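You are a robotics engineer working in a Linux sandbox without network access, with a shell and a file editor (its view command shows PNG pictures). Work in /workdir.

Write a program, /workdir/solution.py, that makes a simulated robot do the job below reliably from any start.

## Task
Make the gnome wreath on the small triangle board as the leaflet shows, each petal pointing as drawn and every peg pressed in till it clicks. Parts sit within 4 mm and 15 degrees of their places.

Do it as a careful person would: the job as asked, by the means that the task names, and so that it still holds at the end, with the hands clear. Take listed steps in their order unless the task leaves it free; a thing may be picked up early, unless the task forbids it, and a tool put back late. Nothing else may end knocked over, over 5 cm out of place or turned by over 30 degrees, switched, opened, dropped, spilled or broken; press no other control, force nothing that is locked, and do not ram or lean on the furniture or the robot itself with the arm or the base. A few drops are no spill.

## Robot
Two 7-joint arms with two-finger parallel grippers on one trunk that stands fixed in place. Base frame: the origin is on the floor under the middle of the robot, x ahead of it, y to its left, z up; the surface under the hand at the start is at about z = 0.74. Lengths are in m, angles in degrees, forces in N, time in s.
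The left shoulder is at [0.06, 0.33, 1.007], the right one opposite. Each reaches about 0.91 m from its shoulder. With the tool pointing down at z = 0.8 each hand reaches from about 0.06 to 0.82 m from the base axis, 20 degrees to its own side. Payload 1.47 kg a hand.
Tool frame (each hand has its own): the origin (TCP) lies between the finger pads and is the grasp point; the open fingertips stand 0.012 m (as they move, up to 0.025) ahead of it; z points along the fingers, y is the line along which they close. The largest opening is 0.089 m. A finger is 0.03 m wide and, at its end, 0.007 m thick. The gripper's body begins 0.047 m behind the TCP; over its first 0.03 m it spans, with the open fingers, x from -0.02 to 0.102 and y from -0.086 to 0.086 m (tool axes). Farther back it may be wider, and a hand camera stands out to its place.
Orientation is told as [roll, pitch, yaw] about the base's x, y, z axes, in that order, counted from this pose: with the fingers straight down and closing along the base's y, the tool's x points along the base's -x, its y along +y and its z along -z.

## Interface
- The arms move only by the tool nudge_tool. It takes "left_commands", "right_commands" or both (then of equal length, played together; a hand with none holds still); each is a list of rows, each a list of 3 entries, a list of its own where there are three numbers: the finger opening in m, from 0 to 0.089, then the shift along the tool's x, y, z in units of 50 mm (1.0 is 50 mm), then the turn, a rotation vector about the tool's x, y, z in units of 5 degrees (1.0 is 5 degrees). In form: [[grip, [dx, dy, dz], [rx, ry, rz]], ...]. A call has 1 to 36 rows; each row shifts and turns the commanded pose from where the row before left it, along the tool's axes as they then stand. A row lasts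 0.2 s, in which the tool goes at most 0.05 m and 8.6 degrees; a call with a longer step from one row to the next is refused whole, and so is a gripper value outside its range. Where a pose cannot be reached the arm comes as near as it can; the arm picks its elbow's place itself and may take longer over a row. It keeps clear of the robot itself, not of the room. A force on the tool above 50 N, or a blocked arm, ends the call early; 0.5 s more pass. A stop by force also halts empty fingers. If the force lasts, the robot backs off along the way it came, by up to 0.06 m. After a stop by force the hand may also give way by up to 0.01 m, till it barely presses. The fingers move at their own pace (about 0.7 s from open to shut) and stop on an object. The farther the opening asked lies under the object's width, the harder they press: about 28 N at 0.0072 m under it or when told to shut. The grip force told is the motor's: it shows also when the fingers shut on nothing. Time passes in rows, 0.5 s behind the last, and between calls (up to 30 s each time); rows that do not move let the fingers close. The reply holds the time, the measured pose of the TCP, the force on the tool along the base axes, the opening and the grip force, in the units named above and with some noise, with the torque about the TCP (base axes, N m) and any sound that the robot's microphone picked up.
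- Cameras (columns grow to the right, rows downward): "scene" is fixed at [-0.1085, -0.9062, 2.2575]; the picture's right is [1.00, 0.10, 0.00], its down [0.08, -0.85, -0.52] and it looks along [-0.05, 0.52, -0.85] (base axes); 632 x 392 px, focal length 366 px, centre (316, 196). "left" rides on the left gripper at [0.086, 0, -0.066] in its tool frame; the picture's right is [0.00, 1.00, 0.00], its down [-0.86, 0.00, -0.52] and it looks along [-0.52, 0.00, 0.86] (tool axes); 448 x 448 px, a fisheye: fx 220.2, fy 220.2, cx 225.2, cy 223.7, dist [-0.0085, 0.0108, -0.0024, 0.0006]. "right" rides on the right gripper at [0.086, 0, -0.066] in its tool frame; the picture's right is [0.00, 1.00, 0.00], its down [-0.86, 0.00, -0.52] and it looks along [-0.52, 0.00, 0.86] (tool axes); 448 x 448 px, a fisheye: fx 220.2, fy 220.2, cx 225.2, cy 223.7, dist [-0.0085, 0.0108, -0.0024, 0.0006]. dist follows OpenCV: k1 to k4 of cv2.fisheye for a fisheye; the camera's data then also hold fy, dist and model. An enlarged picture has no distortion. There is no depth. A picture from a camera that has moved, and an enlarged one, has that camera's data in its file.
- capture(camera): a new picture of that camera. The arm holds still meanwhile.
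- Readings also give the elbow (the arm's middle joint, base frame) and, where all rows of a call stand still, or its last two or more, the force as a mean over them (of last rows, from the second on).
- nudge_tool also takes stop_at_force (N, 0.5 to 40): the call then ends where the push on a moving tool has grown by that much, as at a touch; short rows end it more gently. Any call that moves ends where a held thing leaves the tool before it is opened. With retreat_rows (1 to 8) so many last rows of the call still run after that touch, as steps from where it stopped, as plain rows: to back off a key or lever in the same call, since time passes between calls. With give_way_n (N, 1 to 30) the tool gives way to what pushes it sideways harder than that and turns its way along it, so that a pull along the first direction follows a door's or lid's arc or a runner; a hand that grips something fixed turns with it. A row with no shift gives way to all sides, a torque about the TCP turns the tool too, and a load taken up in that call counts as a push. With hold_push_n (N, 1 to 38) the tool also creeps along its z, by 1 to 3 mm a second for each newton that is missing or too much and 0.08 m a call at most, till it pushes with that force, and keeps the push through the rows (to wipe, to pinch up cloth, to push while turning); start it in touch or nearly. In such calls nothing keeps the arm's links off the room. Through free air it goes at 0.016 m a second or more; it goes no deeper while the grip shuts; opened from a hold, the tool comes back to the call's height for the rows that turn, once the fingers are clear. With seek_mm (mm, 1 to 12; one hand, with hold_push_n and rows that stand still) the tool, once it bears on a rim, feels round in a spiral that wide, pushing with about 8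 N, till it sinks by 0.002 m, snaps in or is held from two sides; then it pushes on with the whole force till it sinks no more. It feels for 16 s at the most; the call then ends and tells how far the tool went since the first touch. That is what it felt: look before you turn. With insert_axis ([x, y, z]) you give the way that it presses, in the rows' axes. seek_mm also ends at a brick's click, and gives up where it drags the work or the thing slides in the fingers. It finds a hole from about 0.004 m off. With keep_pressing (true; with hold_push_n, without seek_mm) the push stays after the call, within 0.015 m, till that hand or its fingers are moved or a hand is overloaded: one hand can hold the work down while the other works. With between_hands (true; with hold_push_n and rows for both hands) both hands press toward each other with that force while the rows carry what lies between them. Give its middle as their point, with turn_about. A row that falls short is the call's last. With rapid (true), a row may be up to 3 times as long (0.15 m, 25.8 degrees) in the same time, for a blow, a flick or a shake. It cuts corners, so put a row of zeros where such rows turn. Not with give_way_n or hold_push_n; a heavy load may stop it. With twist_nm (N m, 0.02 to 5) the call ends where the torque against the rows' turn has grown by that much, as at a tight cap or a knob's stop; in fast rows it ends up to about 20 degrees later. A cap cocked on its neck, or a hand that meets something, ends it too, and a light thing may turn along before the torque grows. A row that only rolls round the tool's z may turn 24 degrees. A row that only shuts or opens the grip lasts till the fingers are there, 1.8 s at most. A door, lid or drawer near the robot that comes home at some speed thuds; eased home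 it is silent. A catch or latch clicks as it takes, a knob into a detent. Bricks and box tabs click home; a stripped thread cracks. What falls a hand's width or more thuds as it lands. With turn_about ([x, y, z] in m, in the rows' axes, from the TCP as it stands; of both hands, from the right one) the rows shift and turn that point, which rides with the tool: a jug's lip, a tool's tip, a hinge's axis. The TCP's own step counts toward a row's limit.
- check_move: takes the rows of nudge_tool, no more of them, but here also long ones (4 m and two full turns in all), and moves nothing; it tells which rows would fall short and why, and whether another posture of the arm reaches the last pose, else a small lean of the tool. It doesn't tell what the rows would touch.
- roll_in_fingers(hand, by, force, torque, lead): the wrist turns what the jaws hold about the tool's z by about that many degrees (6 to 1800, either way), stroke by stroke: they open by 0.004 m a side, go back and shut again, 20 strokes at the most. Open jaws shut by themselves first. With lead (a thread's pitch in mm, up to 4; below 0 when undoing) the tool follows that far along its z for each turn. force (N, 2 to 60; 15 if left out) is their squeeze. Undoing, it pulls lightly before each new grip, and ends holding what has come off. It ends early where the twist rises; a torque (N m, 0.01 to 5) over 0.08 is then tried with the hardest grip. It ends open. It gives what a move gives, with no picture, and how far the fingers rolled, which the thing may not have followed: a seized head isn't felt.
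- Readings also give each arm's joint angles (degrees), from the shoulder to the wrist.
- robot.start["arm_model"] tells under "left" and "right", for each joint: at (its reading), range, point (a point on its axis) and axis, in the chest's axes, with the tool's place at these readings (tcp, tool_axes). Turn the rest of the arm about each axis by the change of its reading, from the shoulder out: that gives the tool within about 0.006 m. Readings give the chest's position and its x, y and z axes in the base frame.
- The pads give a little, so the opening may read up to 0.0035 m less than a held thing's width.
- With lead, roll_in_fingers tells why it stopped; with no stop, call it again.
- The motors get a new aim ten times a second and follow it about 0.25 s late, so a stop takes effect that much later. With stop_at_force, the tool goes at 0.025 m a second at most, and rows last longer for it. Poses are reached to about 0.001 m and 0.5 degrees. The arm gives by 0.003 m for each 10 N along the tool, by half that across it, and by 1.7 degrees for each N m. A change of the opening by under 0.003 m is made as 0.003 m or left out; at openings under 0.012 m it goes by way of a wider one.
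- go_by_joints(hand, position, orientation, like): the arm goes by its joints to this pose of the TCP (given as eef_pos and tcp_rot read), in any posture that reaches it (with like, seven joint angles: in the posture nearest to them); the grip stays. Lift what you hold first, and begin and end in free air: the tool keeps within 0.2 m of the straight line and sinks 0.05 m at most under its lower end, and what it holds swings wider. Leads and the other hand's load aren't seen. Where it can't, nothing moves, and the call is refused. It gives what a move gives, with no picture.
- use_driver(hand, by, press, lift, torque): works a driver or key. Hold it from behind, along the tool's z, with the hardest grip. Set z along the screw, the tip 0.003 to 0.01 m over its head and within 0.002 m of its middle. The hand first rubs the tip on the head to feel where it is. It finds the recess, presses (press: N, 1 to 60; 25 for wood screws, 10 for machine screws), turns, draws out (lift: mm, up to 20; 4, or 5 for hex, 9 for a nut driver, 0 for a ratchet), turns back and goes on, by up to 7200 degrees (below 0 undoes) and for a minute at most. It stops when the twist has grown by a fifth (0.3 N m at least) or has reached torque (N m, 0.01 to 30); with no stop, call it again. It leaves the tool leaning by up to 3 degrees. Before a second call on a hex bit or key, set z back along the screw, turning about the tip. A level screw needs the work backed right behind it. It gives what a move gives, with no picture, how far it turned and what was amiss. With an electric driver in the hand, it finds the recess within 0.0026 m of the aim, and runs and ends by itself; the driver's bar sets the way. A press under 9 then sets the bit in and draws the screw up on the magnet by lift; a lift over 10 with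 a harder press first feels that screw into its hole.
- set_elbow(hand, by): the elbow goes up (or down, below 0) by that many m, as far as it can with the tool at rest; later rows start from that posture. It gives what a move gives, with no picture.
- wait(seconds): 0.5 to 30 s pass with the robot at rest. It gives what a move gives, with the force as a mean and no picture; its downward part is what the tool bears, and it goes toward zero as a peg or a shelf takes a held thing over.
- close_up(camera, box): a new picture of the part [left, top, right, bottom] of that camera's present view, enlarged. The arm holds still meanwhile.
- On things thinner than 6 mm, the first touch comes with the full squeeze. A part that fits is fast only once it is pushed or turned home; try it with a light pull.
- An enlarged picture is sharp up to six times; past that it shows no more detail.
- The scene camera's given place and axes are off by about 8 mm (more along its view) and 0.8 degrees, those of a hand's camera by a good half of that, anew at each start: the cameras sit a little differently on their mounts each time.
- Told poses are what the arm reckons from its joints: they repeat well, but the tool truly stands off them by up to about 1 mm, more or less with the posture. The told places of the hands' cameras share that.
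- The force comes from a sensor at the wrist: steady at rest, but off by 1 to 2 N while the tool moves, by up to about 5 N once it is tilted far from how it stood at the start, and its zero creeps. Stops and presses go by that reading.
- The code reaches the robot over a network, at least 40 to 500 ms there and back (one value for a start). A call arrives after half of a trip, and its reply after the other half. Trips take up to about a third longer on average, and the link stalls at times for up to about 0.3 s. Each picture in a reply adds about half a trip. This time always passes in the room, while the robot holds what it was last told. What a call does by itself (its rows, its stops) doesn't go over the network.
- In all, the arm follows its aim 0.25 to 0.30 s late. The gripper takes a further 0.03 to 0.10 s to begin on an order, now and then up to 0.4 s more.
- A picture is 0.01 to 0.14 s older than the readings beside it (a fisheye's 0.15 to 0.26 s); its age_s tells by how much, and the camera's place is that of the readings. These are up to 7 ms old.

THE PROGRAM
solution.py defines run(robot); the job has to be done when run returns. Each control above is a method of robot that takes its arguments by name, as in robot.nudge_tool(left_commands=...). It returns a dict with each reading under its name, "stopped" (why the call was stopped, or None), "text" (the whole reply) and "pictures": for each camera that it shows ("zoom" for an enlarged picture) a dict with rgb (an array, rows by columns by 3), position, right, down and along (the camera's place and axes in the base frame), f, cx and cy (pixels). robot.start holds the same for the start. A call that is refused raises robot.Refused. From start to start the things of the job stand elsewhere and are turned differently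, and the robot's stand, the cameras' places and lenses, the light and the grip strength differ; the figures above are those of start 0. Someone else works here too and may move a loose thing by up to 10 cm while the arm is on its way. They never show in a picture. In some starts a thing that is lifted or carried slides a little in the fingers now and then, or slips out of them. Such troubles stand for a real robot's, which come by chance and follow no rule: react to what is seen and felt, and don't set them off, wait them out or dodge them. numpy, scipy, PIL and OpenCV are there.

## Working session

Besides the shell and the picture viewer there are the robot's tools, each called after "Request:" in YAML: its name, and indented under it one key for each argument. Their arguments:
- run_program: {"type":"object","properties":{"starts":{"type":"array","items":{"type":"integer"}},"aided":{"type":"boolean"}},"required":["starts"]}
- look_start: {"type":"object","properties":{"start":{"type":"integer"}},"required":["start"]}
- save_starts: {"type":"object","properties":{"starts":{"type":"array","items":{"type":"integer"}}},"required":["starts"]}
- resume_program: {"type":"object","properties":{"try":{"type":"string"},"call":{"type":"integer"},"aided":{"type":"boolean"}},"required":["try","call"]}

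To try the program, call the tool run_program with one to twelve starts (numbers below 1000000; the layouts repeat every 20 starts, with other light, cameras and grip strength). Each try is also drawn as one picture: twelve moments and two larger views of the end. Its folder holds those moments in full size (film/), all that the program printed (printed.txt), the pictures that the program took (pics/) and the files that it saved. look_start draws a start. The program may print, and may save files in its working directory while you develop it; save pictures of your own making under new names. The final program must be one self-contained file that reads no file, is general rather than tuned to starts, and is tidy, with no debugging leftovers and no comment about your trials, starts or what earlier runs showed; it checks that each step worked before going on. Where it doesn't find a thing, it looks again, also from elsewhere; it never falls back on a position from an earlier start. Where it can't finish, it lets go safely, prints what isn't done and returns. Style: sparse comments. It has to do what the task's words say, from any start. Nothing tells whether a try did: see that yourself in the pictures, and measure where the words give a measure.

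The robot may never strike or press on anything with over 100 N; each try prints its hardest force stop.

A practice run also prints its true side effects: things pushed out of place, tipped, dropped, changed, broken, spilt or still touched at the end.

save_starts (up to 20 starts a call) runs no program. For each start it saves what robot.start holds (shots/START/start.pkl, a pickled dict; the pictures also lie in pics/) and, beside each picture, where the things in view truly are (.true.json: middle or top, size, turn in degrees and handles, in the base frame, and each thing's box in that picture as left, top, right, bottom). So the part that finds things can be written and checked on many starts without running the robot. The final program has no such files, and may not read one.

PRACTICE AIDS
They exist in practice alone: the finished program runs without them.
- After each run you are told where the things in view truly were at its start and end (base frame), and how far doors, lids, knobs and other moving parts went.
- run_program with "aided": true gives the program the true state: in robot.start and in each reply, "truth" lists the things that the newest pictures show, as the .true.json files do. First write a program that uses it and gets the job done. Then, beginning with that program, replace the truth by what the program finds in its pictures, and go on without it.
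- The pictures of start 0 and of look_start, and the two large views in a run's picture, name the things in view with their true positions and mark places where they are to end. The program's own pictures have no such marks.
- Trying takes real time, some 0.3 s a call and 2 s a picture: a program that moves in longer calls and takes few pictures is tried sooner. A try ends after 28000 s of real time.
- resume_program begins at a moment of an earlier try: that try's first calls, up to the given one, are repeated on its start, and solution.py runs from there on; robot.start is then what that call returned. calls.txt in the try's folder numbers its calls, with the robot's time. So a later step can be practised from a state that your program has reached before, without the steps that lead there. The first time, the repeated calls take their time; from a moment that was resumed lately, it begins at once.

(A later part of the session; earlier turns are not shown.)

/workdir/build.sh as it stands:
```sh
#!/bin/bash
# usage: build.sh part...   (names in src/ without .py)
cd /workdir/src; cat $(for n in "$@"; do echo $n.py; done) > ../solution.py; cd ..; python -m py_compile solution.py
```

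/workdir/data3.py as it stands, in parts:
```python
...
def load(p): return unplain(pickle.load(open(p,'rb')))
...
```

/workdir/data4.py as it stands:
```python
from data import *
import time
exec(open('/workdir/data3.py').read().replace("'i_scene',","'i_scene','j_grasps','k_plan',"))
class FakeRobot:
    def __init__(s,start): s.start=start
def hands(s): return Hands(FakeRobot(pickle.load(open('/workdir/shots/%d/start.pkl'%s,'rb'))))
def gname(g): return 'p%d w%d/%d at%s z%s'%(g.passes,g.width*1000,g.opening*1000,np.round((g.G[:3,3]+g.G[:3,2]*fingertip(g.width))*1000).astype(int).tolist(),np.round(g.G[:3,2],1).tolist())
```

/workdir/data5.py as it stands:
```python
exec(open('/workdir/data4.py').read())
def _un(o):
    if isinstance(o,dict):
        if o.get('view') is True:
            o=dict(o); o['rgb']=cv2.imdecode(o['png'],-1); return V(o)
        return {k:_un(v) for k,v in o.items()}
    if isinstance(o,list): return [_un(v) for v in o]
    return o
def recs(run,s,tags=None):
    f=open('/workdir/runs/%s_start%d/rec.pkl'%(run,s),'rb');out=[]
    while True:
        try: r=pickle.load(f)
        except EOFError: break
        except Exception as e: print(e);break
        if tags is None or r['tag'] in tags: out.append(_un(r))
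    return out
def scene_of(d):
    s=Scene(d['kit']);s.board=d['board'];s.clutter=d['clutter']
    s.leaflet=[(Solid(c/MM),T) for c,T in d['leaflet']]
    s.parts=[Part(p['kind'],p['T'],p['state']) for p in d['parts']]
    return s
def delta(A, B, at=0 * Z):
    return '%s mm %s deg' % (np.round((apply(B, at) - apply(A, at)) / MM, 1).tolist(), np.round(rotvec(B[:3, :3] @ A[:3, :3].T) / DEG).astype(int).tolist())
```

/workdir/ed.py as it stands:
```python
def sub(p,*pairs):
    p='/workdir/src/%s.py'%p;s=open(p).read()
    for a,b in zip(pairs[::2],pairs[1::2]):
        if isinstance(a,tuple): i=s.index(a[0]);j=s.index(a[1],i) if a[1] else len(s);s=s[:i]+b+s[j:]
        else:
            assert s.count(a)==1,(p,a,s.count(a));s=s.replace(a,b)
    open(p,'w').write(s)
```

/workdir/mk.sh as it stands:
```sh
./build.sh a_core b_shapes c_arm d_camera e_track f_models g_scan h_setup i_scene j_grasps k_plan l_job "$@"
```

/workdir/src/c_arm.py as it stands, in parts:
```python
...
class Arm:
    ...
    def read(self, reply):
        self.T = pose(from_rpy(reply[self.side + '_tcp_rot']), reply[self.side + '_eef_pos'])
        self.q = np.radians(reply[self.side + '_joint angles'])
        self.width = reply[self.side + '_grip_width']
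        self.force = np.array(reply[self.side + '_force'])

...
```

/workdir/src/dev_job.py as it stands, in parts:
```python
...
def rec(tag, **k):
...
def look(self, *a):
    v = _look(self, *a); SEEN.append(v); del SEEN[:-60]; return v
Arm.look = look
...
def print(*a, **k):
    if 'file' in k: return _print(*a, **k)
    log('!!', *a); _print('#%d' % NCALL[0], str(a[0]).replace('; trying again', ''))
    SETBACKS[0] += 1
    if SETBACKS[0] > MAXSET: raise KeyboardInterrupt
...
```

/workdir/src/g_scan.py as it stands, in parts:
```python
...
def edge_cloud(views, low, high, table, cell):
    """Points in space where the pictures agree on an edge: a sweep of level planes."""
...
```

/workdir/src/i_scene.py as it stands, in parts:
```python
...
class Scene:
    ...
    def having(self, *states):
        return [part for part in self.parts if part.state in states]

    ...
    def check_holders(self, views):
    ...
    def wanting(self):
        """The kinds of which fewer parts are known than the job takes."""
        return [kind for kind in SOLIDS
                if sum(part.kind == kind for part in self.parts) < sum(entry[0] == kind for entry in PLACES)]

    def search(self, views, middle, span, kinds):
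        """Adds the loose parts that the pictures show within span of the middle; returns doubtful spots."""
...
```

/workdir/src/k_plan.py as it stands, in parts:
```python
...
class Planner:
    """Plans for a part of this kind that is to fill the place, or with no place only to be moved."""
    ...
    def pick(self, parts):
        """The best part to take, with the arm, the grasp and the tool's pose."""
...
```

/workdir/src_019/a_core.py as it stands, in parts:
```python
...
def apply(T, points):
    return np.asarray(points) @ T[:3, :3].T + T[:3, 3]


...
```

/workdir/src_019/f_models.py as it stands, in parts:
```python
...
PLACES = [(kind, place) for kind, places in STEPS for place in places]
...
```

Request:
run_program:
  starts: [21,24,26,28,29,30,32,33,37,38,39,40]

```text
start 21: the simulator could not run this start; take another

start 24: the simulator could not run this start; take another

start 26: the simulator could not run this start; take another

start 28: the simulator could not run this start; take another

start 29: the simulator could not run this start; take another

start 30: the simulator could not run this start; take another

start 32: the simulator could not run this start; take another

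start 33: the simulator could not run this start; take another

start 37: the program did not end by itself; ended at 132 s after 101 calls; force stops 0; side effects: none; picture: runs/023_start37/film.png
truly, at the start (base frame, m): white peg petal middle [0.291, -0.175, 0.768], turned -95.0 degrees; white peg petal middle [0.359, -0.25, 0.782], turned -90.0 degrees; white peg petal middle [0.413, -0.25, 0.782], turned -90.0 degrees; white peg petal middle [0.467, -0.25, 0.782], turned -90.0 degrees; white peg petal middle [0.576, -0.232, 0.77], turned 2.0 degrees; white peg petal middle [0.517, -0.165, 0.768], turned 16.0 degrees; white peg petal middle [0.396, -0.157, 0.768], turned 176.0 degrees; white peg petal middle [0.386, -0.357, 0.782], turned -90.0 degrees; white peg petal middle [0.44, -0.357, 0.782], turned -90.0 degrees; white peg petal middle [0.494, -0.357, 0.782], turned -90.0 degrees; white peg petal middle [0.623, -0.32, 0.761], turned 167.0 degrees; red peg petal middle [0.295, 0.497, 0.761], turned 121.0 degrees; red peg petal middle [0.38, 0.42, 0.782], turned -90.0 degrees; red peg petal middle [0.44, 0.42, 0.782], turned -90.0 degrees; red peg petal middle [0.5, 0.42, 0.782], turned -90.0 degrees; red peg petal middle [0.597, 0.412, 0.749], turned 102.0 degrees
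truly, at the end (base frame, m): white peg petal middle [0.291, -0.175, 0.768], turned -95.0 degrees; white peg petal middle [0.359, -0.25, 0.782], turned -90.0 degrees; white peg petal middle [0.413, -0.25, 0.782], turned -90.0 degrees; white peg petal middle [0.467, -0.25, 0.782], turned -90.0 degrees; white peg petal middle [0.576, -0.232, 0.77], turned 2.0 degrees; white peg petal middle [0.517, -0.165, 0.768], turned 16.0 degrees; white peg petal middle [0.396, -0.157, 0.768], turned 176.0 degrees; white peg petal middle [0.386, -0.357, 0.782], turned -90.0 degrees; white peg petal middle [0.44, -0.357, 0.782], turned -90.0 degrees; white peg petal middle [0.494, -0.357, 0.782], turned -90.0 degrees; white peg petal middle [0.623, -0.32, 0.761], turned 167.0 degrees; red peg petal middle [0.295, 0.497, 0.761], turned 121.0 degrees; red peg petal middle [0.38, 0.42, 0.782], turned -90.0 degrees; red peg petal middle [0.44, 0.42, 0.782], turned -90.0 degrees; red peg petal middle [0.5, 0.42, 0.782], turned -90.0 degrees; red peg petal middle [0.597, 0.412, 0.749], turned 102.0 degrees

start 38: the simulator could not run this start; take another

start 39: the simulator could not run this start; take another

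start 40: the simulator could not run this start; take another
```

```bash
cd /workdir; ls runs | tail -5; ls runs/023_start37; cat runs/023_start37/printed.txt | tail -5; tail -4 runs/023_start37/log.txt | cut -c1-200; tail -3 runs/023_start37/calls.txt | cut -c1-200; df -h . | tail -1; du -sh runs; free -g | head -2
```

```text
023_start33
023_start37
023_start38
023_start39
023_start40
calls.txt
film
film.png
log.txt
pics
printed.txt
rec.pkl
solution.py
   #98 129.8 nudge r 6  [0.3411, -0.114, 0.9866] [0.1, 0.1, -29.9] F [-0.1, 0.0, 0.0] w 0.0888 q [42, -23, -4, 136, -1, 66, -111] e 1.2971    1.2s
   #99 pic r 0.5s
   #100 131.8 nudge r 6  [0.3924, 0.0062, 0.9863] [0.1, 0.1, -29.9] F [0.1, -0.2, -0.2] w 0.0888 q [45, 0, 0, 114, 0, 66, -105] e 1.3    1.1s
   #101 pic r 0.4s
99 129.9 s close_up
100 131.8 s nudge_tool
101 131.9 s close_up
/dev/vda        252G  6.3G   75G   8% /
4.5G	runs
               total        used        free      shared  buff/cache   available
Mem:               3           0           3           0           0           3
```

```bash
cd /workdir; ls -d runs/02* | tr '\n' ' '; for d in runs/02*; do echo "$d $(ls $d | tr '\n' ' ') $(tail -1 $d/log.txt 2>/dev/null | cut -c1-40)"; done | head -30; dmesg 2>/dev/null | tail -5; ps aux --sort=-rss | head -5 | cut -c1-150; free -m; nproc
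```

```text
runs/023_start21 runs/023_start24 runs/023_start26 runs/023_start28 runs/023_start29 runs/023_start30 runs/023_start32 runs/023_start33 runs/023_start37 runs/023_start38 runs/023_start39 runs/023_start40 runs/023_start21 log.txt pics printed.txt rec.pkl solution.py     #102 pic r 0.6s
runs/023_start24 log.txt pics printed.txt rec.pkl solution.py     #101 pic r 0.7s
runs/023_start26 log.txt pics printed.txt rec.pkl solution.py     #102 pic r 0.7s
runs/023_start28 log.txt pics printed.txt rec.pkl solution.py     #101 pic r 0.6s
runs/023_start29 log.txt pics printed.txt rec.pkl solution.py     #100 pic r 0.7s
runs/023_start30 log.txt pics printed.txt rec.pkl solution.py     #101 pic r 0.6s
runs/023_start32 log.txt pics printed.txt rec.pkl solution.py     #102 pic r 0.8s
runs/023_start33 log.txt pics printed.txt rec.pkl solution.py     #102 pic r 0.6s
runs/023_start37 calls.txt film film.png log.txt pics printed.txt rec.pkl solution.py     #101 pic r 0.4s
runs/023_start38 log.txt pics printed.txt rec.pkl solution.py     #101 pic r 0.6s
runs/023_start39 log.txt pics printed.txt rec.pkl solution.py     #102 pic r 0.6s
runs/023_start40 log.txt pics printed.txt rec.pkl solution.py     #102 pic r 0.6s
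USER       PID %CPU %MEM    VSZ   RSS TTY      STAT START   TIME COMMAND
root         1  0.3  0.3  66420 14140 ?        S<Ll 12:22   2:12 /process_api --firecracker-init --addr 0.0.0.0:2024 --max-ws-buffer-size 32768 --bloc
agent    11792  0.0  0.1   7112  4196 ?        R    22:08   0:00 ps aux --sort=-rss
agent      450  0.0  0.0   6096  3560 ?        Ss   12:23   0:00 bash /dev/fd/3
               total        used        free      shared  buff/cache   available
Mem:            3984         367        3636          13         209        3617
Swap:              0           0           0
2
```

```bash
cd /workdir; cat > t19.py <<'EOF'
import resource
def rss(): return resource.getrusage(resource.RUSAGE_SELF).ru_maxrss//1024
exec(open('data5.py').read())
print('base',rss())
f=open('/workdir/runs/019_start27/rec.pkl','rb');r=_un(pickle.load(f));views=r['views'];sc=Scene(r['scene']['kit']);print('loaded',rss())
t=time.time();sc.check_holders(views);print('holders',rss(),time.time()-t)
d=sc.search(views, apply(sc.kit, [0.07, 0, 0]), np.array([0.29, 0.56]), sc.wanting());print('search',rss(),time.time()-t,len(sc.parts),len(sc.clutter))
h=hands(7)
for part in sc.having('loose'):
    kind,pl=[e for e in PLACES if e[0]==part.kind][0]
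    P=Planner(h,sc,kind,pl);c,ch=P.pick([part])
print('plan',rss(),time.time()-t)
EOF
export OMP_NUM_THREADS=1 OPENBLAS_NUM_THREADS=1; timeout 500 python3 t19.py; cat > p5.py <<'EOF'
from ed import sub
sub('d_camera', '''    @cached_property
    def light(self):''', '''    @property
    @lru_cache(maxsize=10)
    def light(self):''')
sub('g_scan', '''    """Points in space where the pictures agree on an edge: a sweep of level planes."""
''', '''    """Points in space where the pictures agree on an edge: a sweep of level planes, strip by strip."""
    if high[1] - low[1] > 0.3:
        cut = (low[1] + high[1]) / 2
        strips = (low, np.array([high[0], cut])), (np.array([low[0], cut]), high)
        return np.vstack([edge_cloud(views, *strip, table, cell) for strip in strips])
''')
EOF
python3 p5.py; sed -i 's/del SEEN\[:-60\]/del SEEN[:-6]/' src/dev_job.py; timeout 500 python3 t19.py
```

```text
base 96
loaded 132
holders 201 0.9520013332366943
search 455 26.559792518615723 20 3188
plan 455 29.486889123916626
base 97
loaded 133
holders 151 0.860684871673584
search 234 28.20434284210205 20 3360
plan 234 30.783175706863403
```

```bash
cd /workdir; rm -rf runs/023_start*/pics runs/019_start*/pics; ./mk.sh dev_log dev_job; python3 -c "import ast;ast.parse(open('solution.py').read())"; du -sh runs
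```

```text
3.9G	runs
```

Request:
run_program:
  starts: [21,24,26,28,29,30,32,33,38,39]

```text
start 21: the program ran to its end; ended at 1607 s after 753 calls; force stops 0; side effects: none; picture: runs/024_start21/film.png
truly, at the start (base frame, m): white peg petal middle [0.355, -0.3, 0.782], turned -90.0 degrees; white peg petal middle [0.409, -0.3, 0.782], turned -90.0 degrees; white peg petal middle [0.463, -0.3, 0.782], turned -90.0 degrees; white peg petal middle [0.517, -0.3, 0.782], turned -90.0 degrees; white peg petal middle [0.571, -0.3, 0.782], turned -90.0 degrees; white peg petal middle [0.694, -0.328, 0.743], turned -39.0 degrees; white peg petal middle [0.382, -0.407, 0.782], turned -90.0 degrees; white peg petal middle [0.436, -0.407, 0.782], turned -90.0 degrees; white peg petal middle [0.49, -0.407, 0.782], turned -90.0 degrees; white peg petal middle [0.544, -0.407, 0.782], turned -90.0 degrees; white peg petal middle [0.598, -0.407, 0.782], turned -90.0 degrees; red peg petal middle [0.37, 0.37, 0.782], turned -90.0 degrees; red peg petal middle [0.43, 0.37, 0.782], turned -90.0 degrees; red peg petal middle [0.49, 0.37, 0.782], turned -90.0 degrees; red peg petal middle [0.55, 0.37, 0.782], turned -90.0 degrees; red peg petal middle [0.61, 0.37, 0.782], turned -90.0 degrees
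truly, at the end (base frame, m): white peg petal middle [0.544, -0.081, 0.781], turned -91.0 degrees; white peg petal middle [0.534, -0.174, 0.781], turned -91.0 degrees; white peg petal middle [0.447, -0.174, 0.781], turned -90.0 degrees; white peg petal middle [0.468, -0.134, 0.781], turned -90.0 degrees; white peg petal middle [0.402, -0.161, 0.781], turned -90.0 degrees; white peg petal middle [0.491, -0.186, 0.781], turned -89.0 degrees; white peg petal middle [0.436, -0.081, 0.781], turned -90.0 degrees; white peg petal middle [0.579, -0.161, 0.781], turned -90.0 degrees; white peg petal middle [0.425, -0.121, 0.781], turned -90.0 degrees; white peg petal middle [0.557, -0.121, 0.781], turned -90.0 degrees; white peg petal middle [0.513, -0.134, 0.781], turned -90.0 degrees; red peg petal middle [0.445, 0.069, 0.781], turned -91.0 degrees; red peg petal middle [0.468, 0.109, 0.781], turned -90.0 degrees; red peg petal middle [0.514, 0.109, 0.781], turned -91.0 degrees; red peg petal middle [0.491, 0.069, 0.781], turned -91.0 degrees; red peg petal middle [0.538, 0.069, 0.781], turned -92.0 degrees
#753 The wreath is done.

start 24: the program ran to its end; ended at 797 s after 366 calls; force stops 0; side effects: gn white8 is still touched; picture: runs/024_start24/film.png
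truly, at the start (base frame, m): white peg petal middle [0.255, -0.3, 0.782], turned -90.0 degrees; white peg petal middle [0.309, -0.3, 0.782], turned -90.0 degrees; white peg petal middle [0.599, -0.399, 0.759], turned -114.0 degrees; white peg petal middle [0.417, -0.3, 0.782], turned -90.0 degrees; white peg petal middle [0.471, -0.3, 0.782], turned -90.0 degrees; white peg petal middle [0.579, -0.251, 0.761], turned 148.0 degrees; white peg petal middle [0.282, -0.407, 0.782], turned -90.0 degrees; white peg petal middle [0.336, -0.407, 0.782], turned -90.0 degrees; white peg petal middle [0.39, -0.407, 0.782], turned -90.0 degrees; white peg petal middle [0.444, -0.407, 0.782], turned -90.0 degrees; white peg petal middle [0.498, -0.407, 0.782], turned -90.0 degrees; red peg petal middle [0.27, 0.37, 0.782], turned -90.0 degrees; red peg petal middle [0.33, 0.37, 0.782], turned -90.0 degrees; red peg petal middle [0.39, 0.37, 0.782], turned -90.0 degrees; red peg petal middle [0.45, 0.37, 0.782], turned -90.0 degrees; red peg petal middle [0.581, 0.403, 0.757], turned 67.0 degrees
truly, at the end (base frame, m): white peg petal middle [0.255, -0.3, 0.782], turned -90.0 degrees; white peg petal middle [0.309, -0.3, 0.782], turned -90.0 degrees; white peg petal middle [0.393, -0.187, 0.781], turned -87.0 degrees; white peg petal middle [0.346, -0.175, 0.781], turned -91.0 degrees; white peg petal middle [0.479, -0.163, 0.781], turned -90.0 degrees; white peg petal middle [0.435, -0.176, 0.781], turned -90.0 degrees; white peg petal middle [0.282, -0.407, 0.782], turned -90.0 degrees; white peg petal middle [0.336, -0.407, 0.782], turned -90.0 degrees; white peg petal middle [0.359, -0.579, 1.039], turned -91.0 degrees; white peg petal middle [0.412, -0.136, 0.781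], turned -90.0 degrees; white peg petal middle [0.302, -0.162, 0.781], turned -91.0 degrees; red peg petal middle [0.27, 0.37, 0.782], turned -90.0 degrees; red peg petal middle [0.33, 0.37, 0.782], turned -90.0 degrees; red peg petal middle [0.39, 0.37, 0.782], turned -90.0 degrees; red peg petal middle [0.45, 0.37, 0.782], turned -90.0 degrees; red peg petal middle [0.581, 0.403, 0.757], turned 67.0 degrees
#343 go_by_joints was refused (it found no way there; nothing moved)
#343 go_by_joints was refused (it found no way there; nothing moved)
#343 go_by_joints was refused (it found no way there; nothing moved)
#343 go_by_joints was refused (it found no way there; nothing moved)
#343 go_by_joints was refused (it found no way there; nothing moved)
#343 go_by_joints was refused (it found no way there; nothing moved)
#343 go_by_joints was refused (it found no way there; nothing moved)
#343 go_by_joints was refused (it found no way there; nothing moved)
#343 go_by_joints was refused (it found no way there; nothing moved)
#343 go_by_joints was refused (it found no way there; nothing moved)
#343 go_by_joints was refused (it found no way there; nothing moved)
#343 go_by_joints was refused (it found no way there; nothing moved)
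#343 go_by_joints was refused (it found no way there; nothing moved)
#343 go_by_joints was refused (it found no way there; nothing moved)
#343 go_by_joints was refused (it found no way there; nothing moved)
#343 go_by_joints was refused (it found no way there; nothing moved)
#343 go_by_joints was refused (it found no way there; nothing moved)
#343 go_by_joints was refused (it found no way there; nothing moved)
#343 go_by_joints was refused (it found no way there; nothing moved)
#343 go_by_joints was refused (it found no way there; nothing moved)
#343 go_by_joints was refused (it found no way there; nothing moved)
#343 go_by_joints was refused (it found no way there; nothing moved)
#343 go_by_joints was refused (it found no way there; nothing moved)
too many setbacks

start 26: the program ran to its end; ended at 810 s after 370 calls; force stops 0; side effects: gn white10 is still touched; picture: runs/024_start26/film.png
truly, at the start (base frame, m): white peg petal middle [0.355, -0.35, 0.782], turned -90.0 degrees; white peg petal middle [0.409, -0.35, 0.782], turned -90.0 degrees; white peg petal middle [0.463, -0.35, 0.782], turned -90.0 degrees; white peg petal middle [0.517, -0.35, 0.782], turned -90.0 degrees; white peg petal middle [0.529, -0.261, 0.768], turned 13.0 degrees; white peg petal middle [0.625, -0.35, 0.782], turned -90.0 degrees; white peg petal middle [0.382, -0.457, 0.782], turned -90.0 degrees; white peg petal middle [0.436, -0.457, 0.782], turned -90.0 degrees; white peg petal middle [0.49, -0.457, 0.782], turned -90.0 degrees; white peg petal middle [0.544, -0.457, 0.782], turned -90.0 degrees; white peg petal middle [0.66, -0.448, 0.761], turned 172.0 degrees; red peg petal middle [0.37, 0.32, 0.782], turned -90.0 degrees; red peg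 petal middle [0.43, 0.32, 0.782], turned -90.0 degrees; red peg petal middle [0.49, 0.32, 0.782], turned -90.0 degrees; red peg petal middle [0.55, 0.32, 0.782], turned -90.0 degrees; red peg petal middle [0.709, 0.285, 0.744], turned -130.0 degrees
truly, at the end (base frame, m): white peg petal middle [0.355, -0.35, 0.782], turned -90.0 degrees; white peg petal middle [0.492, -0.236, 0.781], turned -90.0 degrees; white peg petal middle [0.404, -0.212, 0.781], turned -90.0 degrees; white peg petal middle [0.536, -0.224, 0.781], turned -90.0 degrees; white peg petal middle [0.448, -0.224, 0.781], turned -90.0 degrees; white peg petal middle [0.513, -0.184, 0.781], turned -90.0 degrees; white peg petal middle [0.382, -0.457, 0.782], turned -90.0 degrees; white peg petal middle [0.436, -0.457, 0.782], turned -90.0 degrees; white peg petal middle [0.49, -0.457, 0.782], turned -90.0 degrees; white peg petal middle [0.58, -0.211, 0.781], turned -90.0 degrees; white peg petal middle [0.359, -0.582, 1.039], turned -90.0 degrees; red peg petal middle [0.37, 0.32, 0.782], turned -90.0 degrees; red peg petal middle [0.43, 0.32, 0.782], turned -90.0 degrees; red peg petal middle [0.49, 0.32, 0.782], turned -90.0 degrees; red peg petal middle [0.55, 0.32, 0.782], turned -90.0 degrees; red peg petal middle [0.709, 0.285, 0.744], turned -130.0 degrees
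#347 go_by_joints was refused (it found no way there; nothing moved)
#347 go_by_joints was refused (it found no way there; nothing moved)
#347 go_by_joints was refused (it found no way there; nothing moved)
#347 go_by_joints was refused (it found no way there; nothing moved)
#347 go_by_joints was refused (it found no way there; nothing moved)
#347 go_by_joints was refused (it found no way there; nothing moved)
#347 go_by_joints was refused (it found no way there; nothing moved)
#347 go_by_joints was refused (it found no way there; nothing moved)
#347 go_by_joints was refused (it found no way there; nothing moved)
#347 go_by_joints was refused (it found no way there; nothing moved)
#347 go_by_joints was refused (it found no way there; nothing moved)
#347 go_by_joints was refused (it found no way there; nothing moved)
#347 go_by_joints was refused (it found no way there; nothing moved)
#347 go_by_joints was refused (it found no way there; nothing moved)
#347 go_by_joints was refused (it found no way there; nothing moved)
#347 go_by_joints was refused (it found no way there; nothing moved)
#347 go_by_joints was refused (it found no way there; nothing moved)
#347 go_by_joints was refused (it found no way there; nothing moved)
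#347 go_by_joints was refused (it found no way there; nothing moved)
#347 go_by_joints was refused (it found no way there; nothing moved)
#347 go_by_joints was refused (it found no way there; nothing moved)
#347 go_by_joints was refused (it found no way there; nothing moved)
#347 go_by_joints was refused (it found no way there; nothing moved)
too many setbacks

start 28: the program ran to its end; ended at 964 s after 487 calls; force stops 0; side effects: gn nose is still touched; picture: runs/024_start28/film.png
truly, at the start (base frame, m): white peg petal middle [0.291, -0.3, 0.768], turned -77.0 degrees; white peg petal middle [0.359, -0.35, 0.782], turned -90.0 degrees; white peg petal middle [0.413, -0.35, 0.782], turned -90.0 degrees; white peg petal middle [0.467, -0.35, 0.782], turned -90.0 degrees; white peg petal middle [0.521, -0.35, 0.782], turned -90.0 degrees; white peg petal middle [0.575, -0.35, 0.782], turned -90.0 degrees; white peg petal middle [0.332, -0.457, 0.782], turned -90.0 degrees; white peg petal middle [0.386, -0.457, 0.782], turned -90.0 degrees; white peg petal middle [0.475, -0.257, 0.768], turned -7.0 degrees; white peg petal middle [0.494, -0.457, 0.782], turned -90.0 degrees; white peg petal middle [0.583, -0.454, 0.771], turned -8.0 degrees; red peg petal middle [0.32, 0.32, 0.782], turned -90.0 degrees; red peg petal middle [0.38, 0.32, 0.782], turned -90.0 degrees; red peg petal middle [0.44, 0.32, 0.782], turned -90.0 degrees; red peg petal middle [0.5, 0.32, 0.782], turned -90.0 degrees; red peg petal middle [0.56, 0.32, 0.782], turned -90.0 degrees
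truly, at the end (base frame, m): white peg petal middle [0.441, -0.237, 0.781], turned -90.0 degrees; white peg petal middle [0.359, -0.35, 0.782], turned -90.0 degrees; white peg petal middle [0.353, -0.212, 0.781], turned -90.0 degrees; white peg petal middle [0.53, -0.212, 0.781], turned -89.0 degrees; white peg petal middle [0.507, -0.172, 0.781], turned -90.0 degrees; white peg petal middle [0.485, -0.225, 0.781], turned -90.0 degrees; white peg petal middle [0.332, -0.457, 0.782], turned -90.0 degrees; white peg petal middle [0.375, -0.172, 0.781], turned -90.0 degrees; white peg petal middle [0.397, -0.225, 0.781], turned -90.0 degrees; white peg petal middle [0.463, -0.185, 0.781], turned -90.0 degrees; white peg petal middle [0.419, -0.185, 0.781], turned -90.0 degrees; red peg petal middle [0.32, 0.32, 0.782], turned -90.0 degrees; red peg petal middle [0.38, 0.32, 0.782], turned -90.0 degrees; red peg petal middle [0.44, 0.32, 0.782], turned -90.0 degrees; red peg petal middle [0.5, 0.32, 0.782], turned -90.0 degrees; red peg petal middle [0.56, 0.32, 0.782], turned -90.0 degrees
#464 go_by_joints was refused (it found no way there; nothing moved)
#464 go_by_joints was refused (it found no way there; nothing moved)
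#464 go_by_joints was refused (it found no way there; nothing moved)
#464 go_by_joints was refused (it found no way there; nothing moved)
#464 go_by_joints was refused (it found no way there; nothing moved)
#464 go_by_joints was refused (it found no way there; nothing moved)
#464 go_by_joints was refused (it found no way there; nothing moved)
#464 go_by_joints was refused (it found no way there; nothing moved)
#464 go_by_joints was refused (it found no way there; nothing moved)
#464 go_by_joints was refused (it found no way there; nothing moved)
#464 go_by_joints was refused (it found no way there; nothing moved)
#464 go_by_joints was refused (it found no way there; nothing moved)
#464 go_by_joints was refused (it found no way there; nothing moved)
#464 go_by_joints was refused (it found no way there; nothing moved)
#464 go_by_joints was refused (it found no way there; nothing moved)
#464 go_by_joints was refused (it found no way there; nothing moved)
#464 go_by_joints was refused (it found no way there; nothing moved)
#464 go_by_joints was refused (it found no way there; nothing moved)
#464 go_by_joints was refused (it found no way there; nothing moved)
#464 go_by_joints was refused (it found no way there; nothing moved)
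#464 go_by_joints was refused (it found no way there; nothing moved)
#464 go_by_joints was refused (it found no way there; nothing moved)
#464 go_by_joints was refused (it found no way there; nothing moved)
too many setbacks

start 29: the program ran to its end; ended at 2980 s after 1228 calls; force stops 0; side effects: gn bobble is still touched; picture: runs/024_start29/film.png
truly, at the start (base frame, m): white peg petal middle [0.255, -0.35, 0.782], turned -90.0 degrees; white peg petal middle [0.307, -0.257, 0.768], turned -171.0 degrees; white peg petal middle [0.363, -0.35, 0.782], turned -90.0 degrees; white peg petal middle [0.417, -0.35, 0.782], turned -90.0 degrees; white peg petal middle [0.471, -0.35, 0.782], turned -90.0 degrees; white peg petal middle [0.525, -0.35, 0.782], turned -90.0 degrees; white peg petal middle [0.282, -0.457, 0.782], turned -90.0 degrees; white peg petal middle [0.336, -0.457, 0.782], turned -90.0 degrees; white peg petal middle [0.39, -0.457, 0.782], turned -90.0 degrees; white peg petal middle [0.444, -0.457, 0.782], turned -90.0 degrees; white peg petal middle [0.575, -0.451, 0.757], turned -81.0 degrees; red peg petal middle [0.281, 0.375, 0.768], turned -58.0 degrees; red peg petal middle [0.33, 0.32, 0.782], turned -90.0 degrees; red peg petal middle [0.39, 0.32, 0.782], turned -90.0 degrees; red peg petal middle [0.448, 0.33, 0.781], turned 98.0 degrees; red peg petal middle [0.52, 0.36, 0.768], turned 179.0 degrees
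truly, at the end (base frame, m): white peg petal middle [0.338, -0.137, 0.781], turned -88.0 degrees; white peg petal middle [0.391, -0.241, 0.781], turned -90.0 degrees; white peg petal middle [0.368, -0.189, 0.781], turned -90.0 degrees; white peg petal middle [0.479, -0.216, 0.781], turned -89.0 degrees; white peg petal middle [0.347, -0.23, 0.781], turned -90.0 degrees; white peg petal middle [0.303, -0.217, 0.781], turned -90.0 degrees; white peg petal middle [0.444, -0.136, 0.781], turned -90.0 degrees; white peg petal middle [0.325, -0.177, 0.781], turned -90.0 degrees; white peg petal middle [0.456, -0.176, 0.781], turned -90.0 degrees; white peg petal middle [0.413, -0.189, 0.781], turned -90.0 degrees; white peg petal middle [0.435, -0.229, 0.781], turned -90.0 degrees; red peg petal middle [0.345, 0.014, 0.781], turned -92.0 degrees; red peg petal middle [0.435, 0.014, 0.781], turned -89.0 degrees; red peg petal middle [0.366, 0.054, 0.781], turned -90.0 degrees; red peg petal middle [0.392, 0.014, 0.781], turned -93.0 degrees; red peg petal middle [0.412, 0.054, 0.781], turned -89.0 degrees
#835 the board isn't where it was
#928 the board isn't where it was
#1020 the board isn't where it was
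#1113 the board isn't where it was
#1209 go_by_joints was refused (it found no way there; nothing moved)
#1209 go_by_joints was refused (it found no way there; nothing moved)
#1209 go_by_joints was refused (it found no way there; nothing moved)
#1209 go_by_joints was refused (it found no way there; nothing moved)
#1209 go_by_joints was refused (it found no way there; nothing moved)
#1209 go_by_joints was refused (it found no way there; nothing moved)
#1209 go_by_joints was refused (it found no way there; nothing moved)
#1209 go_by_joints was refused (it found no way there; nothing moved)
#1209 go_by_joints was refused (it found no way there; nothing moved)
#1209 go_by_joints was refused (it found no way there; nothing moved)
#1209 go_by_joints was refused (it found no way there; nothing moved)
#1209 go_by_joints was refused (it found no way there; nothing moved)
#1209 go_by_joints was refused (it found no way there; nothing moved)
#1209 go_by_joints was refused (it found no way there; nothing moved)
#1209 go_by_joints was refused (it found no way there; nothing moved)
#1209 go_by_joints was refused (it found no way there; nothing moved)
#1209 go_by_joints was refused (it found no way there; nothing moved)
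#1209 go_by_joints was refused (it found no way there; nothing moved)
#1209 go_by_joints was refused (it found no way there; nothing moved)
too many setbacks

start 30: the program ran to its end; ended at 1125 s after 559 calls; force stops 0; side effects: gn nose is still touched; picture: runs/024_start30/film.png
truly, at the start (base frame, m): white peg petal middle [0.255, -0.4, 0.782], turned -90.0 degrees; white peg petal middle [0.309, -0.4, 0.782], turned -90.0 degrees; white peg petal middle [0.363, -0.4, 0.782], turned -90.0 degrees; white peg petal middle [0.33, -0.311, 0.769], turned 164.0 degrees; white peg petal middle [0.471, -0.4, 0.782], turned -90.0 degrees; white peg petal middle [0.547, -0.33, 0.761], turned 143.0 degrees; white peg petal middle [0.282, -0.507, 0.782], turned -90.0 degrees; white peg petal middle [0.336, -0.507, 0.782], turned -90.0 degrees; white peg petal middle [0.39, -0.507, 0.782], turned -90.0 degrees; white peg petal middle [0.444, -0.507, 0.782], turned -90.0 degrees; white peg petal middle [0.555, -0.496, 0.768], turned -28.0 degrees; red peg petal middle [0.27, 0.27, 0.782], turned -90.0 degrees; red peg petal middle [0.33, 0.27, 0.782], turned -90.0 degrees; red peg petal middle [0.39, 0.27, 0.782], turned -90.0 degrees; red peg petal middle [0.45, 0.27, 0.782], turned -90.0 degrees; red peg petal middle [0.609, 0.261, 0.743], turned -113.0 degrees
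truly, at the end (base frame, m): white peg petal middle [0.255, -0.4, 0.782], turned -90.0 degrees; white peg petal middle [0.309, -0.4, 0.782], turned -91.0 degrees; white peg petal middle [0.457, -0.222, 0.781], turned -90.0 degrees; white peg petal middle [0.435, -0.275, 0.781], turned -90.0 degrees; white peg petal middle [0.479, -0.262, 0.781], turned -91.0 degrees; white peg petal middle [0.347, -0.275, 0.781], turned -91.0 degrees; white peg petal middle [0.325, -0.222, 0.781], turned -90.0 degrees; white peg petal middle [0.369, -0.235, 0.781], turned -90.0 degrees; white peg petal middle [0.413, -0.235, 0.781], turned -90.0 degrees; white peg petal middle [0.303, -0.262, 0.781], turned -90.0 degrees; white peg petal middle [0.391, -0.287, 0.781], turned -90.0 degrees; red peg petal middle [0.27, 0.27, 0.782], turned -90.0 degrees; red peg petal middle [0.33, 0.27, 0.782], turned -90.0 degrees; red peg petal middle [0.39, 0.27, 0.782], turned -90.0 degrees; red peg petal middle [0.45, 0.27, 0.782], turned -90.0 degrees; red peg petal middle [0.609, 0.261, 0.743], turned -113.0 degrees
#536 go_by_joints was refused (it found no way there; nothing moved)
#536 go_by_joints was refused (it found no way there; nothing moved)
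#536 go_by_joints was refused (it found no way there; nothing moved)
#536 go_by_joints was refused (it found no way there; nothing moved)
#536 go_by_joints was refused (it found no way there; nothing moved)
#536 go_by_joints was refused (it found no way there; nothing moved)
#536 go_by_joints was refused (it found no way there; nothing moved)
#536 go_by_joints was refused (it found no way there; nothing moved)
#536 go_by_joints was refused (it found no way there; nothing moved)
#536 go_by_joints was refused (it found no way there; nothing moved)
#536 go_by_joints was refused (it found no way there; nothing moved)
#536 go_by_joints was refused (it found no way there; nothing moved)
#536 go_by_joints was refused (it found no way there; nothing moved)
#536 go_by_joints was refused (it found no way there; nothing moved)
#536 go_by_joints was refused (it found no way there; nothing moved)
#536 go_by_joints was refused (it found no way there; nothing moved)
#536 go_by_joints was refused (it found no way there; nothing moved)
#536 go_by_joints was refused (it found no way there; nothing moved)
#536 go_by_joints was refused (it found no way there; nothing moved)
#536 go_by_joints was refused (it found no way there; nothing moved)
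#536 go_by_joints was refused (it found no way there; nothing moved)
#536 go_by_joints was refused (it found no way there; nothing moved)
#536 go_by_joints was refused (it found no way there; nothing moved)
too many setbacks

start 32: the program ran to its end; ended at 1116 s after 572 calls; force stops 0; side effects: gn red4 is still touched; picture: runs/024_start32/film.png
truly, at the start (base frame, m): white peg petal middle [0.305, -0.25, 0.782], turned -90.0 degrees; white peg petal middle [0.359, -0.25, 0.782], turned -90.0 degrees; white peg petal middle [0.413, -0.25, 0.782], turned -90.0 degrees; white peg petal middle [0.433, -0.153, 0.768], turned -167.0 degrees; white peg petal middle [0.521, -0.25, 0.782], turned -90.0 degrees; white peg petal middle [0.654, -0.358, 0.757], turned 65.0 degrees; white peg petal middle [0.332, -0.357, 0.782], turned -90.0 degrees; white peg petal middle [0.386, -0.357, 0.782], turned -90.0 degrees; white peg petal middle [0.44, -0.357, 0.782], turned -90.0 degrees; white peg petal middle [0.494, -0.357, 0.782], turned -90.0 degrees; white peg petal middle [0.548, -0.357, 0.782], turned -90.0 degrees; red peg petal middle [0.32, 0.42, 0.782], turned -90.0 degrees; red peg petal middle [0.38, 0.42, 0.782], turned -90.0 degrees; red peg petal middle [0.44, 0.42, 0.782], turned -90.0 degrees; red peg petal middle [0.5, 0.42, 0.782], turned -90.0 degrees; red peg petal middle [0.604, 0.423, 0.761], turned -40.0 degrees
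truly, at the end (base frame, m): white peg petal middle [0.495, -0.031, 0.781], turned -90.0 degrees; white peg petal middle [0.507, -0.071, 0.781], turned -90.0 degrees; white peg petal middle [0.354, -0.112, 0.781], turned -90.0 degrees; white peg petal middle [0.53, -0.111, 0.781], turned -90.0 degrees; white peg petal middle [0.398, -0.125, 0.781], turned -90.0 degrees; white peg petal middle [0.442, -0.137, 0.781], turned -90.0 degrees; white peg petal middle [0.388, -0.032, 0.781], turned -90.0 degrees; white peg petal middle [0.376, -0.072, 0.781], turned -90.0 degrees; white peg petal middle [0.486, -0.124, 0.781], turned -89.0 degrees; white peg petal middle [0.464, -0.085, 0.781], turned -90.0 degrees; white peg petal middle [0.419, -0.085, 0.781], turned -90.0 degrees; red peg petal middle [0.32, 0.42, 0.782], turned -90.0 degrees; red peg petal middle [0.38, 0.42, 0.782], turned -91.0 degrees; red peg petal middle [0.44, 0.42, 0.782], turned -91.0 degrees; red peg petal middle [0.5, 0.42, 0.782], turned -91.0 degrees; red peg petal middle [0.353, -0.523, 1.031], turned 66.0 degrees
#549 go_by_joints was refused (it found no way there; nothing moved)
#549 go_by_joints was refused (it found no way there; nothing moved)
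#549 go_by_joints was refused (it found no way there; nothing moved)
#549 go_by_joints was refused (it found no way there; nothing moved)
#549 go_by_joints was refused (it found no way there; nothing moved)
#549 go_by_joints was refused (it found no way there; nothing moved)
#549 go_by_joints was refused (it found no way there; nothing moved)
#549 go_by_joints was refused (it found no way there; nothing moved)
#549 go_by_joints was refused (it found no way there; nothing moved)
#549 go_by_joints was refused (it found no way there; nothing moved)
#549 go_by_joints was refused (it found no way there; nothing moved)
#549 go_by_joints was refused (it found no way there; nothing moved)
#549 go_by_joints was refused (it found no way there; nothing moved)
#549 go_by_joints was refused (it found no way there; nothing moved)
#549 go_by_joints was refused (it found no way there; nothing moved)
#549 go_by_joints was refused (it found no way there; nothing moved)
#549 go_by_joints was refused (it found no way there; nothing moved)
#549 go_by_joints was refused (it found no way there; nothing moved)
#549 go_by_joints was refused (it found no way there; nothing moved)
#549 go_by_joints was refused (it found no way there; nothing moved)
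#549 go_by_joints was refused (it found no way there; nothing moved)
#549 go_by_joints was refused (it found no way there; nothing moved)
#549 go_by_joints was refused (it found no way there; nothing moved)
too many setbacks

start 33: the program ran to its end; ended at 418 s after 227 calls; force stops 0; side effects: gn white5 is still touched; picture: runs/024_start33/film.png
truly, at the start (base frame, m): white peg petal middle [0.305, -0.2, 0.782], turned -90.0 degrees; white peg petal middle [0.359, -0.2, 0.782], turned -90.0 degrees; white peg petal middle [0.413, -0.2, 0.782], turned -90.0 degrees; white peg petal middle [0.621, -0.298, 0.761], turned -135.0 degrees; white peg petal middle [0.521, -0.2, 0.782], turned -90.0 degrees; white peg petal middle [0.634, -0.188, 0.761], turned 172.0 degrees; white peg petal middle [0.332, -0.307, 0.782], turned -90.0 degrees; white peg petal middle [0.386, -0.307, 0.782], turned -90.0 degrees; white peg petal middle [0.372, -0.112, 0.768], turned 175.0 degrees; white peg petal middle [0.494, -0.307, 0.782], turned -90.0 degrees; white peg petal middle [0.548, -0.307, 0.782], turned -90.0 degrees; red peg petal middle [0.275, 0.464, 0.759], turned 113.0 degrees; red peg petal middle [0.38, 0.47, 0.782], turned -90.0 degrees; red peg petal middle [0.44, 0.47, 0.782], turned -90.0 degrees; red peg petal middle [0.5, 0.47, 0.782], turned -90.0 degrees; red peg petal middle [0.614, 0.445, 0.754], turned 123.0 degrees
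truly, at the end (base frame, m): white peg petal middle [0.305, -0.2, 0.782], turned -90.0 degrees; white peg petal middle [0.359, -0.2, 0.782], turned -90.0 degrees; white peg petal middle [0.413, -0.2, 0.782], turned -90.0 degrees; white peg petal middle [0.621, -0.298, 0.761], turned -135.0 degrees; white peg petal middle [0.521, -0.2, 0.782], turned -90.0 degrees; white peg petal middle [0.361, -0.579, 1.036], turned -88.0 degrees; white peg petal middle [0.332, -0.307, 0.782], turned -90.0 degrees; white peg petal middle [0.386, -0.307, 0.782], turned -90.0 degrees; white peg petal middle [0.484, -0.073, 0.781], turned -90.0 degrees; white peg petal middle [0.494, -0.307, 0.782], turned -90.0 degrees; white peg petal middle [0.548, -0.307, 0.782], turned -90.0 degrees; red peg petal middle [0.276, 0.464, 0.759], turned 113.0 degrees; red peg petal middle [0.38, 0.47, 0.782], turned -90.0 degrees; red peg petal middle [0.44, 0.47, 0.782], turned -90.0 degrees; red peg petal middle [0.5, 0.47, 0.782], turned -90.0 degrees; red peg petal middle [0.613, 0.442, 0.749], turned 129.0 degrees
#204 go_by_joints was refused (it found no way there; nothing moved)
#204 go_by_joints was refused (it found no way there; nothing moved)
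#204 go_by_joints was refused (it found no way there; nothing moved)
#204 go_by_joints was refused (it found no way there; nothing moved)
#204 go_by_joints was refused (it found no way there; nothing moved)
#204 go_by_joints was refused (it found no way there; nothing moved)
#204 go_by_joints was refused (it found no way there; nothing moved)
#204 go_by_joints was refused (it found no way there; nothing moved)
#204 go_by_joints was refused (it found no way there; nothing moved)
#204 go_by_joints was refused (it found no way there; nothing moved)
#204 go_by_joints was refused (it found no way there; nothing moved)
#204 go_by_joints was refused (it found no way there; nothing moved)
#204 go_by_joints was refused (it found no way there; nothing moved)
#204 go_by_joints was refused (it found no way there; nothing moved)
#204 go_by_joints was refused (it found no way there; nothing moved)
#204 go_by_joints was refused (it found no way there; nothing moved)
#204 go_by_joints was refused (it found no way there; nothing moved)
#204 go_by_joints was refused (it found no way there; nothing moved)
#204 go_by_joints was refused (it found no way there; nothing moved)
#204 go_by_joints was refused (it found no way there; nothing moved)
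#204 go_by_joints was refused (it found no way there; nothing moved)
#204 go_by_joints was refused (it found no way there; nothing moved)
#204 go_by_joints was refused (it found no way there; nothing moved)
too many setbacks

start 38: the program ran to its end; ended at 3762 s after 1594 calls; force stops 0; side effects: gn brim is still touched; picture: runs/024_start38/film.png
truly, at the start (base frame, m): white peg petal middle [0.255, -0.4, 0.782], turned -90.0 degrees; white peg petal middle [0.309, -0.4, 0.782], turned -90.0 degrees; white peg petal middle [0.363, -0.4, 0.782], turned -90.0 degrees; white peg petal middle [0.438, -0.32, 0.753], turned -28.0 degrees; white peg petal middle [0.343, -0.307, 0.768], turned 177.0 degrees; white peg petal middle [0.581, -0.466, 0.757], turned -101.0 degrees; white peg petal middle [0.282, -0.507, 0.782], turned -90.0 degrees; white peg petal middle [0.336, -0.507, 0.782], turned -90.0 degrees; white peg petal middle [0.39, -0.507, 0.782], turned -90.0 degrees; white peg petal middle [0.444, -0.507, 0.782], turned -90.0 degrees; white peg petal middle [0.498, -0.427, 0.753], turned 31.0 degrees; red peg petal middle [0.27, 0.27, 0.782], turned -90.0 degrees; red peg petal middle [0.33, 0.27, 0.782], turned -90.0 degrees; red peg petal middle [0.39, 0.27, 0.782], turned -90.0 degrees; red peg petal middle [0.45, 0.27, 0.782], turned -90.0 degrees; red peg petal middle [0.543, 0.271, 0.768], turned -111.0 degrees
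truly, at the end (base frame, m): white peg petal middle [0.409, -0.235, 0.781], turned -89.0 degrees; white peg petal middle [0.476, -0.26, 0.781], turned -89.0 degrees; white peg petal middle [0.388, -0.287, 0.781], turned -89.0 degrees; white peg petal middle [0.431, -0.274, 0.781], turned -90.0 degrees; white peg petal middle [0.321, -0.224, 0.781], turned -88.0 degrees; white peg petal middle [0.453, -0.22, 0.781], turned -89.0 degrees; white peg petal middle [0.3, -0.264, 0.781], turned -89.0 degrees; white peg petal middle [0.44, -0.093, 0.774], turned 179.0 degrees; white peg petal middle [0.344, -0.276, 0.781], turned -89.0 degrees; white peg petal middle [0.366, -0.236, 0.781], turned -88.0 degrees; white peg petal middle [0.498, -0.427, 0.753], turned 30.0 degrees; red peg petal middle [0.27, 0.27, 0.782], turned -91.0 degrees; red peg petal middle [0.33, 0.27, 0.782], turned -91.0 degrees; red peg petal middle [0.39, 0.27, 0.782], turned -91.0 degrees; red peg petal middle [0.45, 0.27, 0.782], turned -91.0 degrees; red peg petal middle [0.543, 0.271, 0.768], turned -111.0 degrees
#133 the white petal slipped out
#249 the white petal slipped out
#329 the white petal slipped out
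#516 the right hand met something on its way in
#560 the right hand met something on its way in
#649 the right hand met something on its way in
#708 the brim didn't find its hole
#722 the brim didn't find its hole
#737 the brim didn't find its hole
#751 the brim didn't find its hole
#768 the fingers didn't close on the brim as meant
#784 the fingers didn't close on the brim as meant
#800 the fingers didn't close on the brim as meant
#816 the fingers didn't close on the brim as meant
#832 the fingers didn't close on the brim as meant
#848 the fingers didn't close on the brim as meant
#924 the brim didn't find its hole
#941 the fingers didn't close on the brim as meant
#957 the fingers didn't close on the brim as meant
#1323 the brim didn't find its hole
#1339 the brim didn't find its hole
#1356 the brim didn't find its hole
#1594 Giving up: too many tries at a brim.
too many setbacks

start 39: the program ran to its end; ended at 296 s after 171 calls; force stops 0; side effects: gn white0 is still touched; picture: runs/024_start39/film.png
truly, at the start (base frame, m): white peg petal middle [0.445, -0.259, 0.768], turned -178.0 degrees; white peg petal middle [0.459, -0.35, 0.782], turned -90.0 degrees; white peg petal middle [0.513, -0.35, 0.782], turned -90.0 degrees; white peg petal middle [0.567, -0.35, 0.782], turned -90.0 degrees; white peg petal middle [0.628, -0.251, 0.768], turned -167.0 degrees; white peg petal middle [0.716, -0.368, 0.76], turned 66.0 degrees; white peg petal middle [0.432, -0.457, 0.782], turned -90.0 degrees; white peg petal middle [0.486, -0.457, 0.782], turned -90.0 degrees; white peg petal middle [0.54, -0.457, 0.782], turned -90.0 degrees; white peg petal middle [0.594, -0.457, 0.782], turned -90.0 degrees; white peg petal middle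 [0.648, -0.457, 0.782], turned -90.0 degrees; red peg petal middle [0.42, 0.32, 0.782], turned -90.0 degrees; red peg petal middle [0.48, 0.32, 0.782], turned -90.0 degrees; red peg petal middle [0.54, 0.32, 0.782], turned -90.0 degrees; red peg petal middle [0.6, 0.32, 0.782], turned -90.0 degrees; red peg petal middle [0.674, 0.305, 0.771], turned 166.0 degrees
truly, at the end (base frame, m): white peg petal middle [0.362, 0.497, 1.035], turned -90.0 degrees; white peg petal middle [0.459, -0.35, 0.782], turned -90.0 degrees; white peg petal middle [0.513, -0.35, 0.782], turned -90.0 degrees; white peg petal middle [0.567, -0.35, 0.782], turned -90.0 degrees; white peg petal middle [0.628, -0.251, 0.768], turned -167.0 degrees; white peg petal middle [0.716, -0.368, 0.76], turned 66.0 degrees; white peg petal middle [0.432, -0.457, 0.782], turned -90.0 degrees; white peg petal middle [0.486, -0.457, 0.782], turned -90.0 degrees; white peg petal middle [0.54, -0.457, 0.782], turned -90.0 degrees; white peg petal middle [0.594, -0.457, 0.782], turned -90.0 degrees; white peg petal middle [0.648, -0.457, 0.782], turned -90.0 degrees; red peg petal middle [0.42, 0.32, 0.782], turned -90.0 degrees; red peg petal middle [0.48, 0.32, 0.782], turned -90.0 degrees; red peg petal middle [0.54, 0.32, 0.782], turned -90.0 degrees; red peg petal middle [0.6, 0.32, 0.782], turned -90.0 degrees; red peg petal middle [0.674, 0.305, 0.771], turned 166.0 degrees
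#148 go_by_joints was refused (it found no way there; nothing moved)
#148 go_by_joints was refused (it found no way there; nothing moved)
#148 go_by_joints was refused (it found no way there; nothing moved)
#148 go_by_joints was refused (it found no way there; nothing moved)
#148 go_by_joints was refused (it found no way there; nothing moved)
#148 go_by_joints was refused (it found no way there; nothing moved)
#148 go_by_joints was refused (it found no way there; nothing moved)
#148 go_by_joints was refused (it found no way there; nothing moved)
#148 go_by_joints was refused (it found no way there; nothing moved)
#148 go_by_joints was refused (it found no way there; nothing moved)
#148 go_by_joints was refused (it found no way there; nothing moved)
#148 go_by_joints was refused (it found no way there; nothing moved)
#148 go_by_joints was refused (it found no way there; nothing moved)
#148 go_by_joints was refused (it found no way there; nothing moved)
#148 go_by_joints was refused (it found no way there; nothing moved)
#148 go_by_joints was refused (it found no way there; nothing moved)
#148 go_by_joints was refused (it found no way there; nothing moved)
#148 go_by_joints was refused (it found no way there; nothing moved)
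#148 go_by_joints was refused (it found no way there; nothing moved)
#148 go_by_joints was refused (it found no way there; nothing moved)
#148 go_by_joints was refused (it found no way there; nothing moved)
#148 go_by_joints was refused (it found no way there; nothing moved)
#148 go_by_joints was refused (it found no way there; nothing moved)
too many setbacks
```

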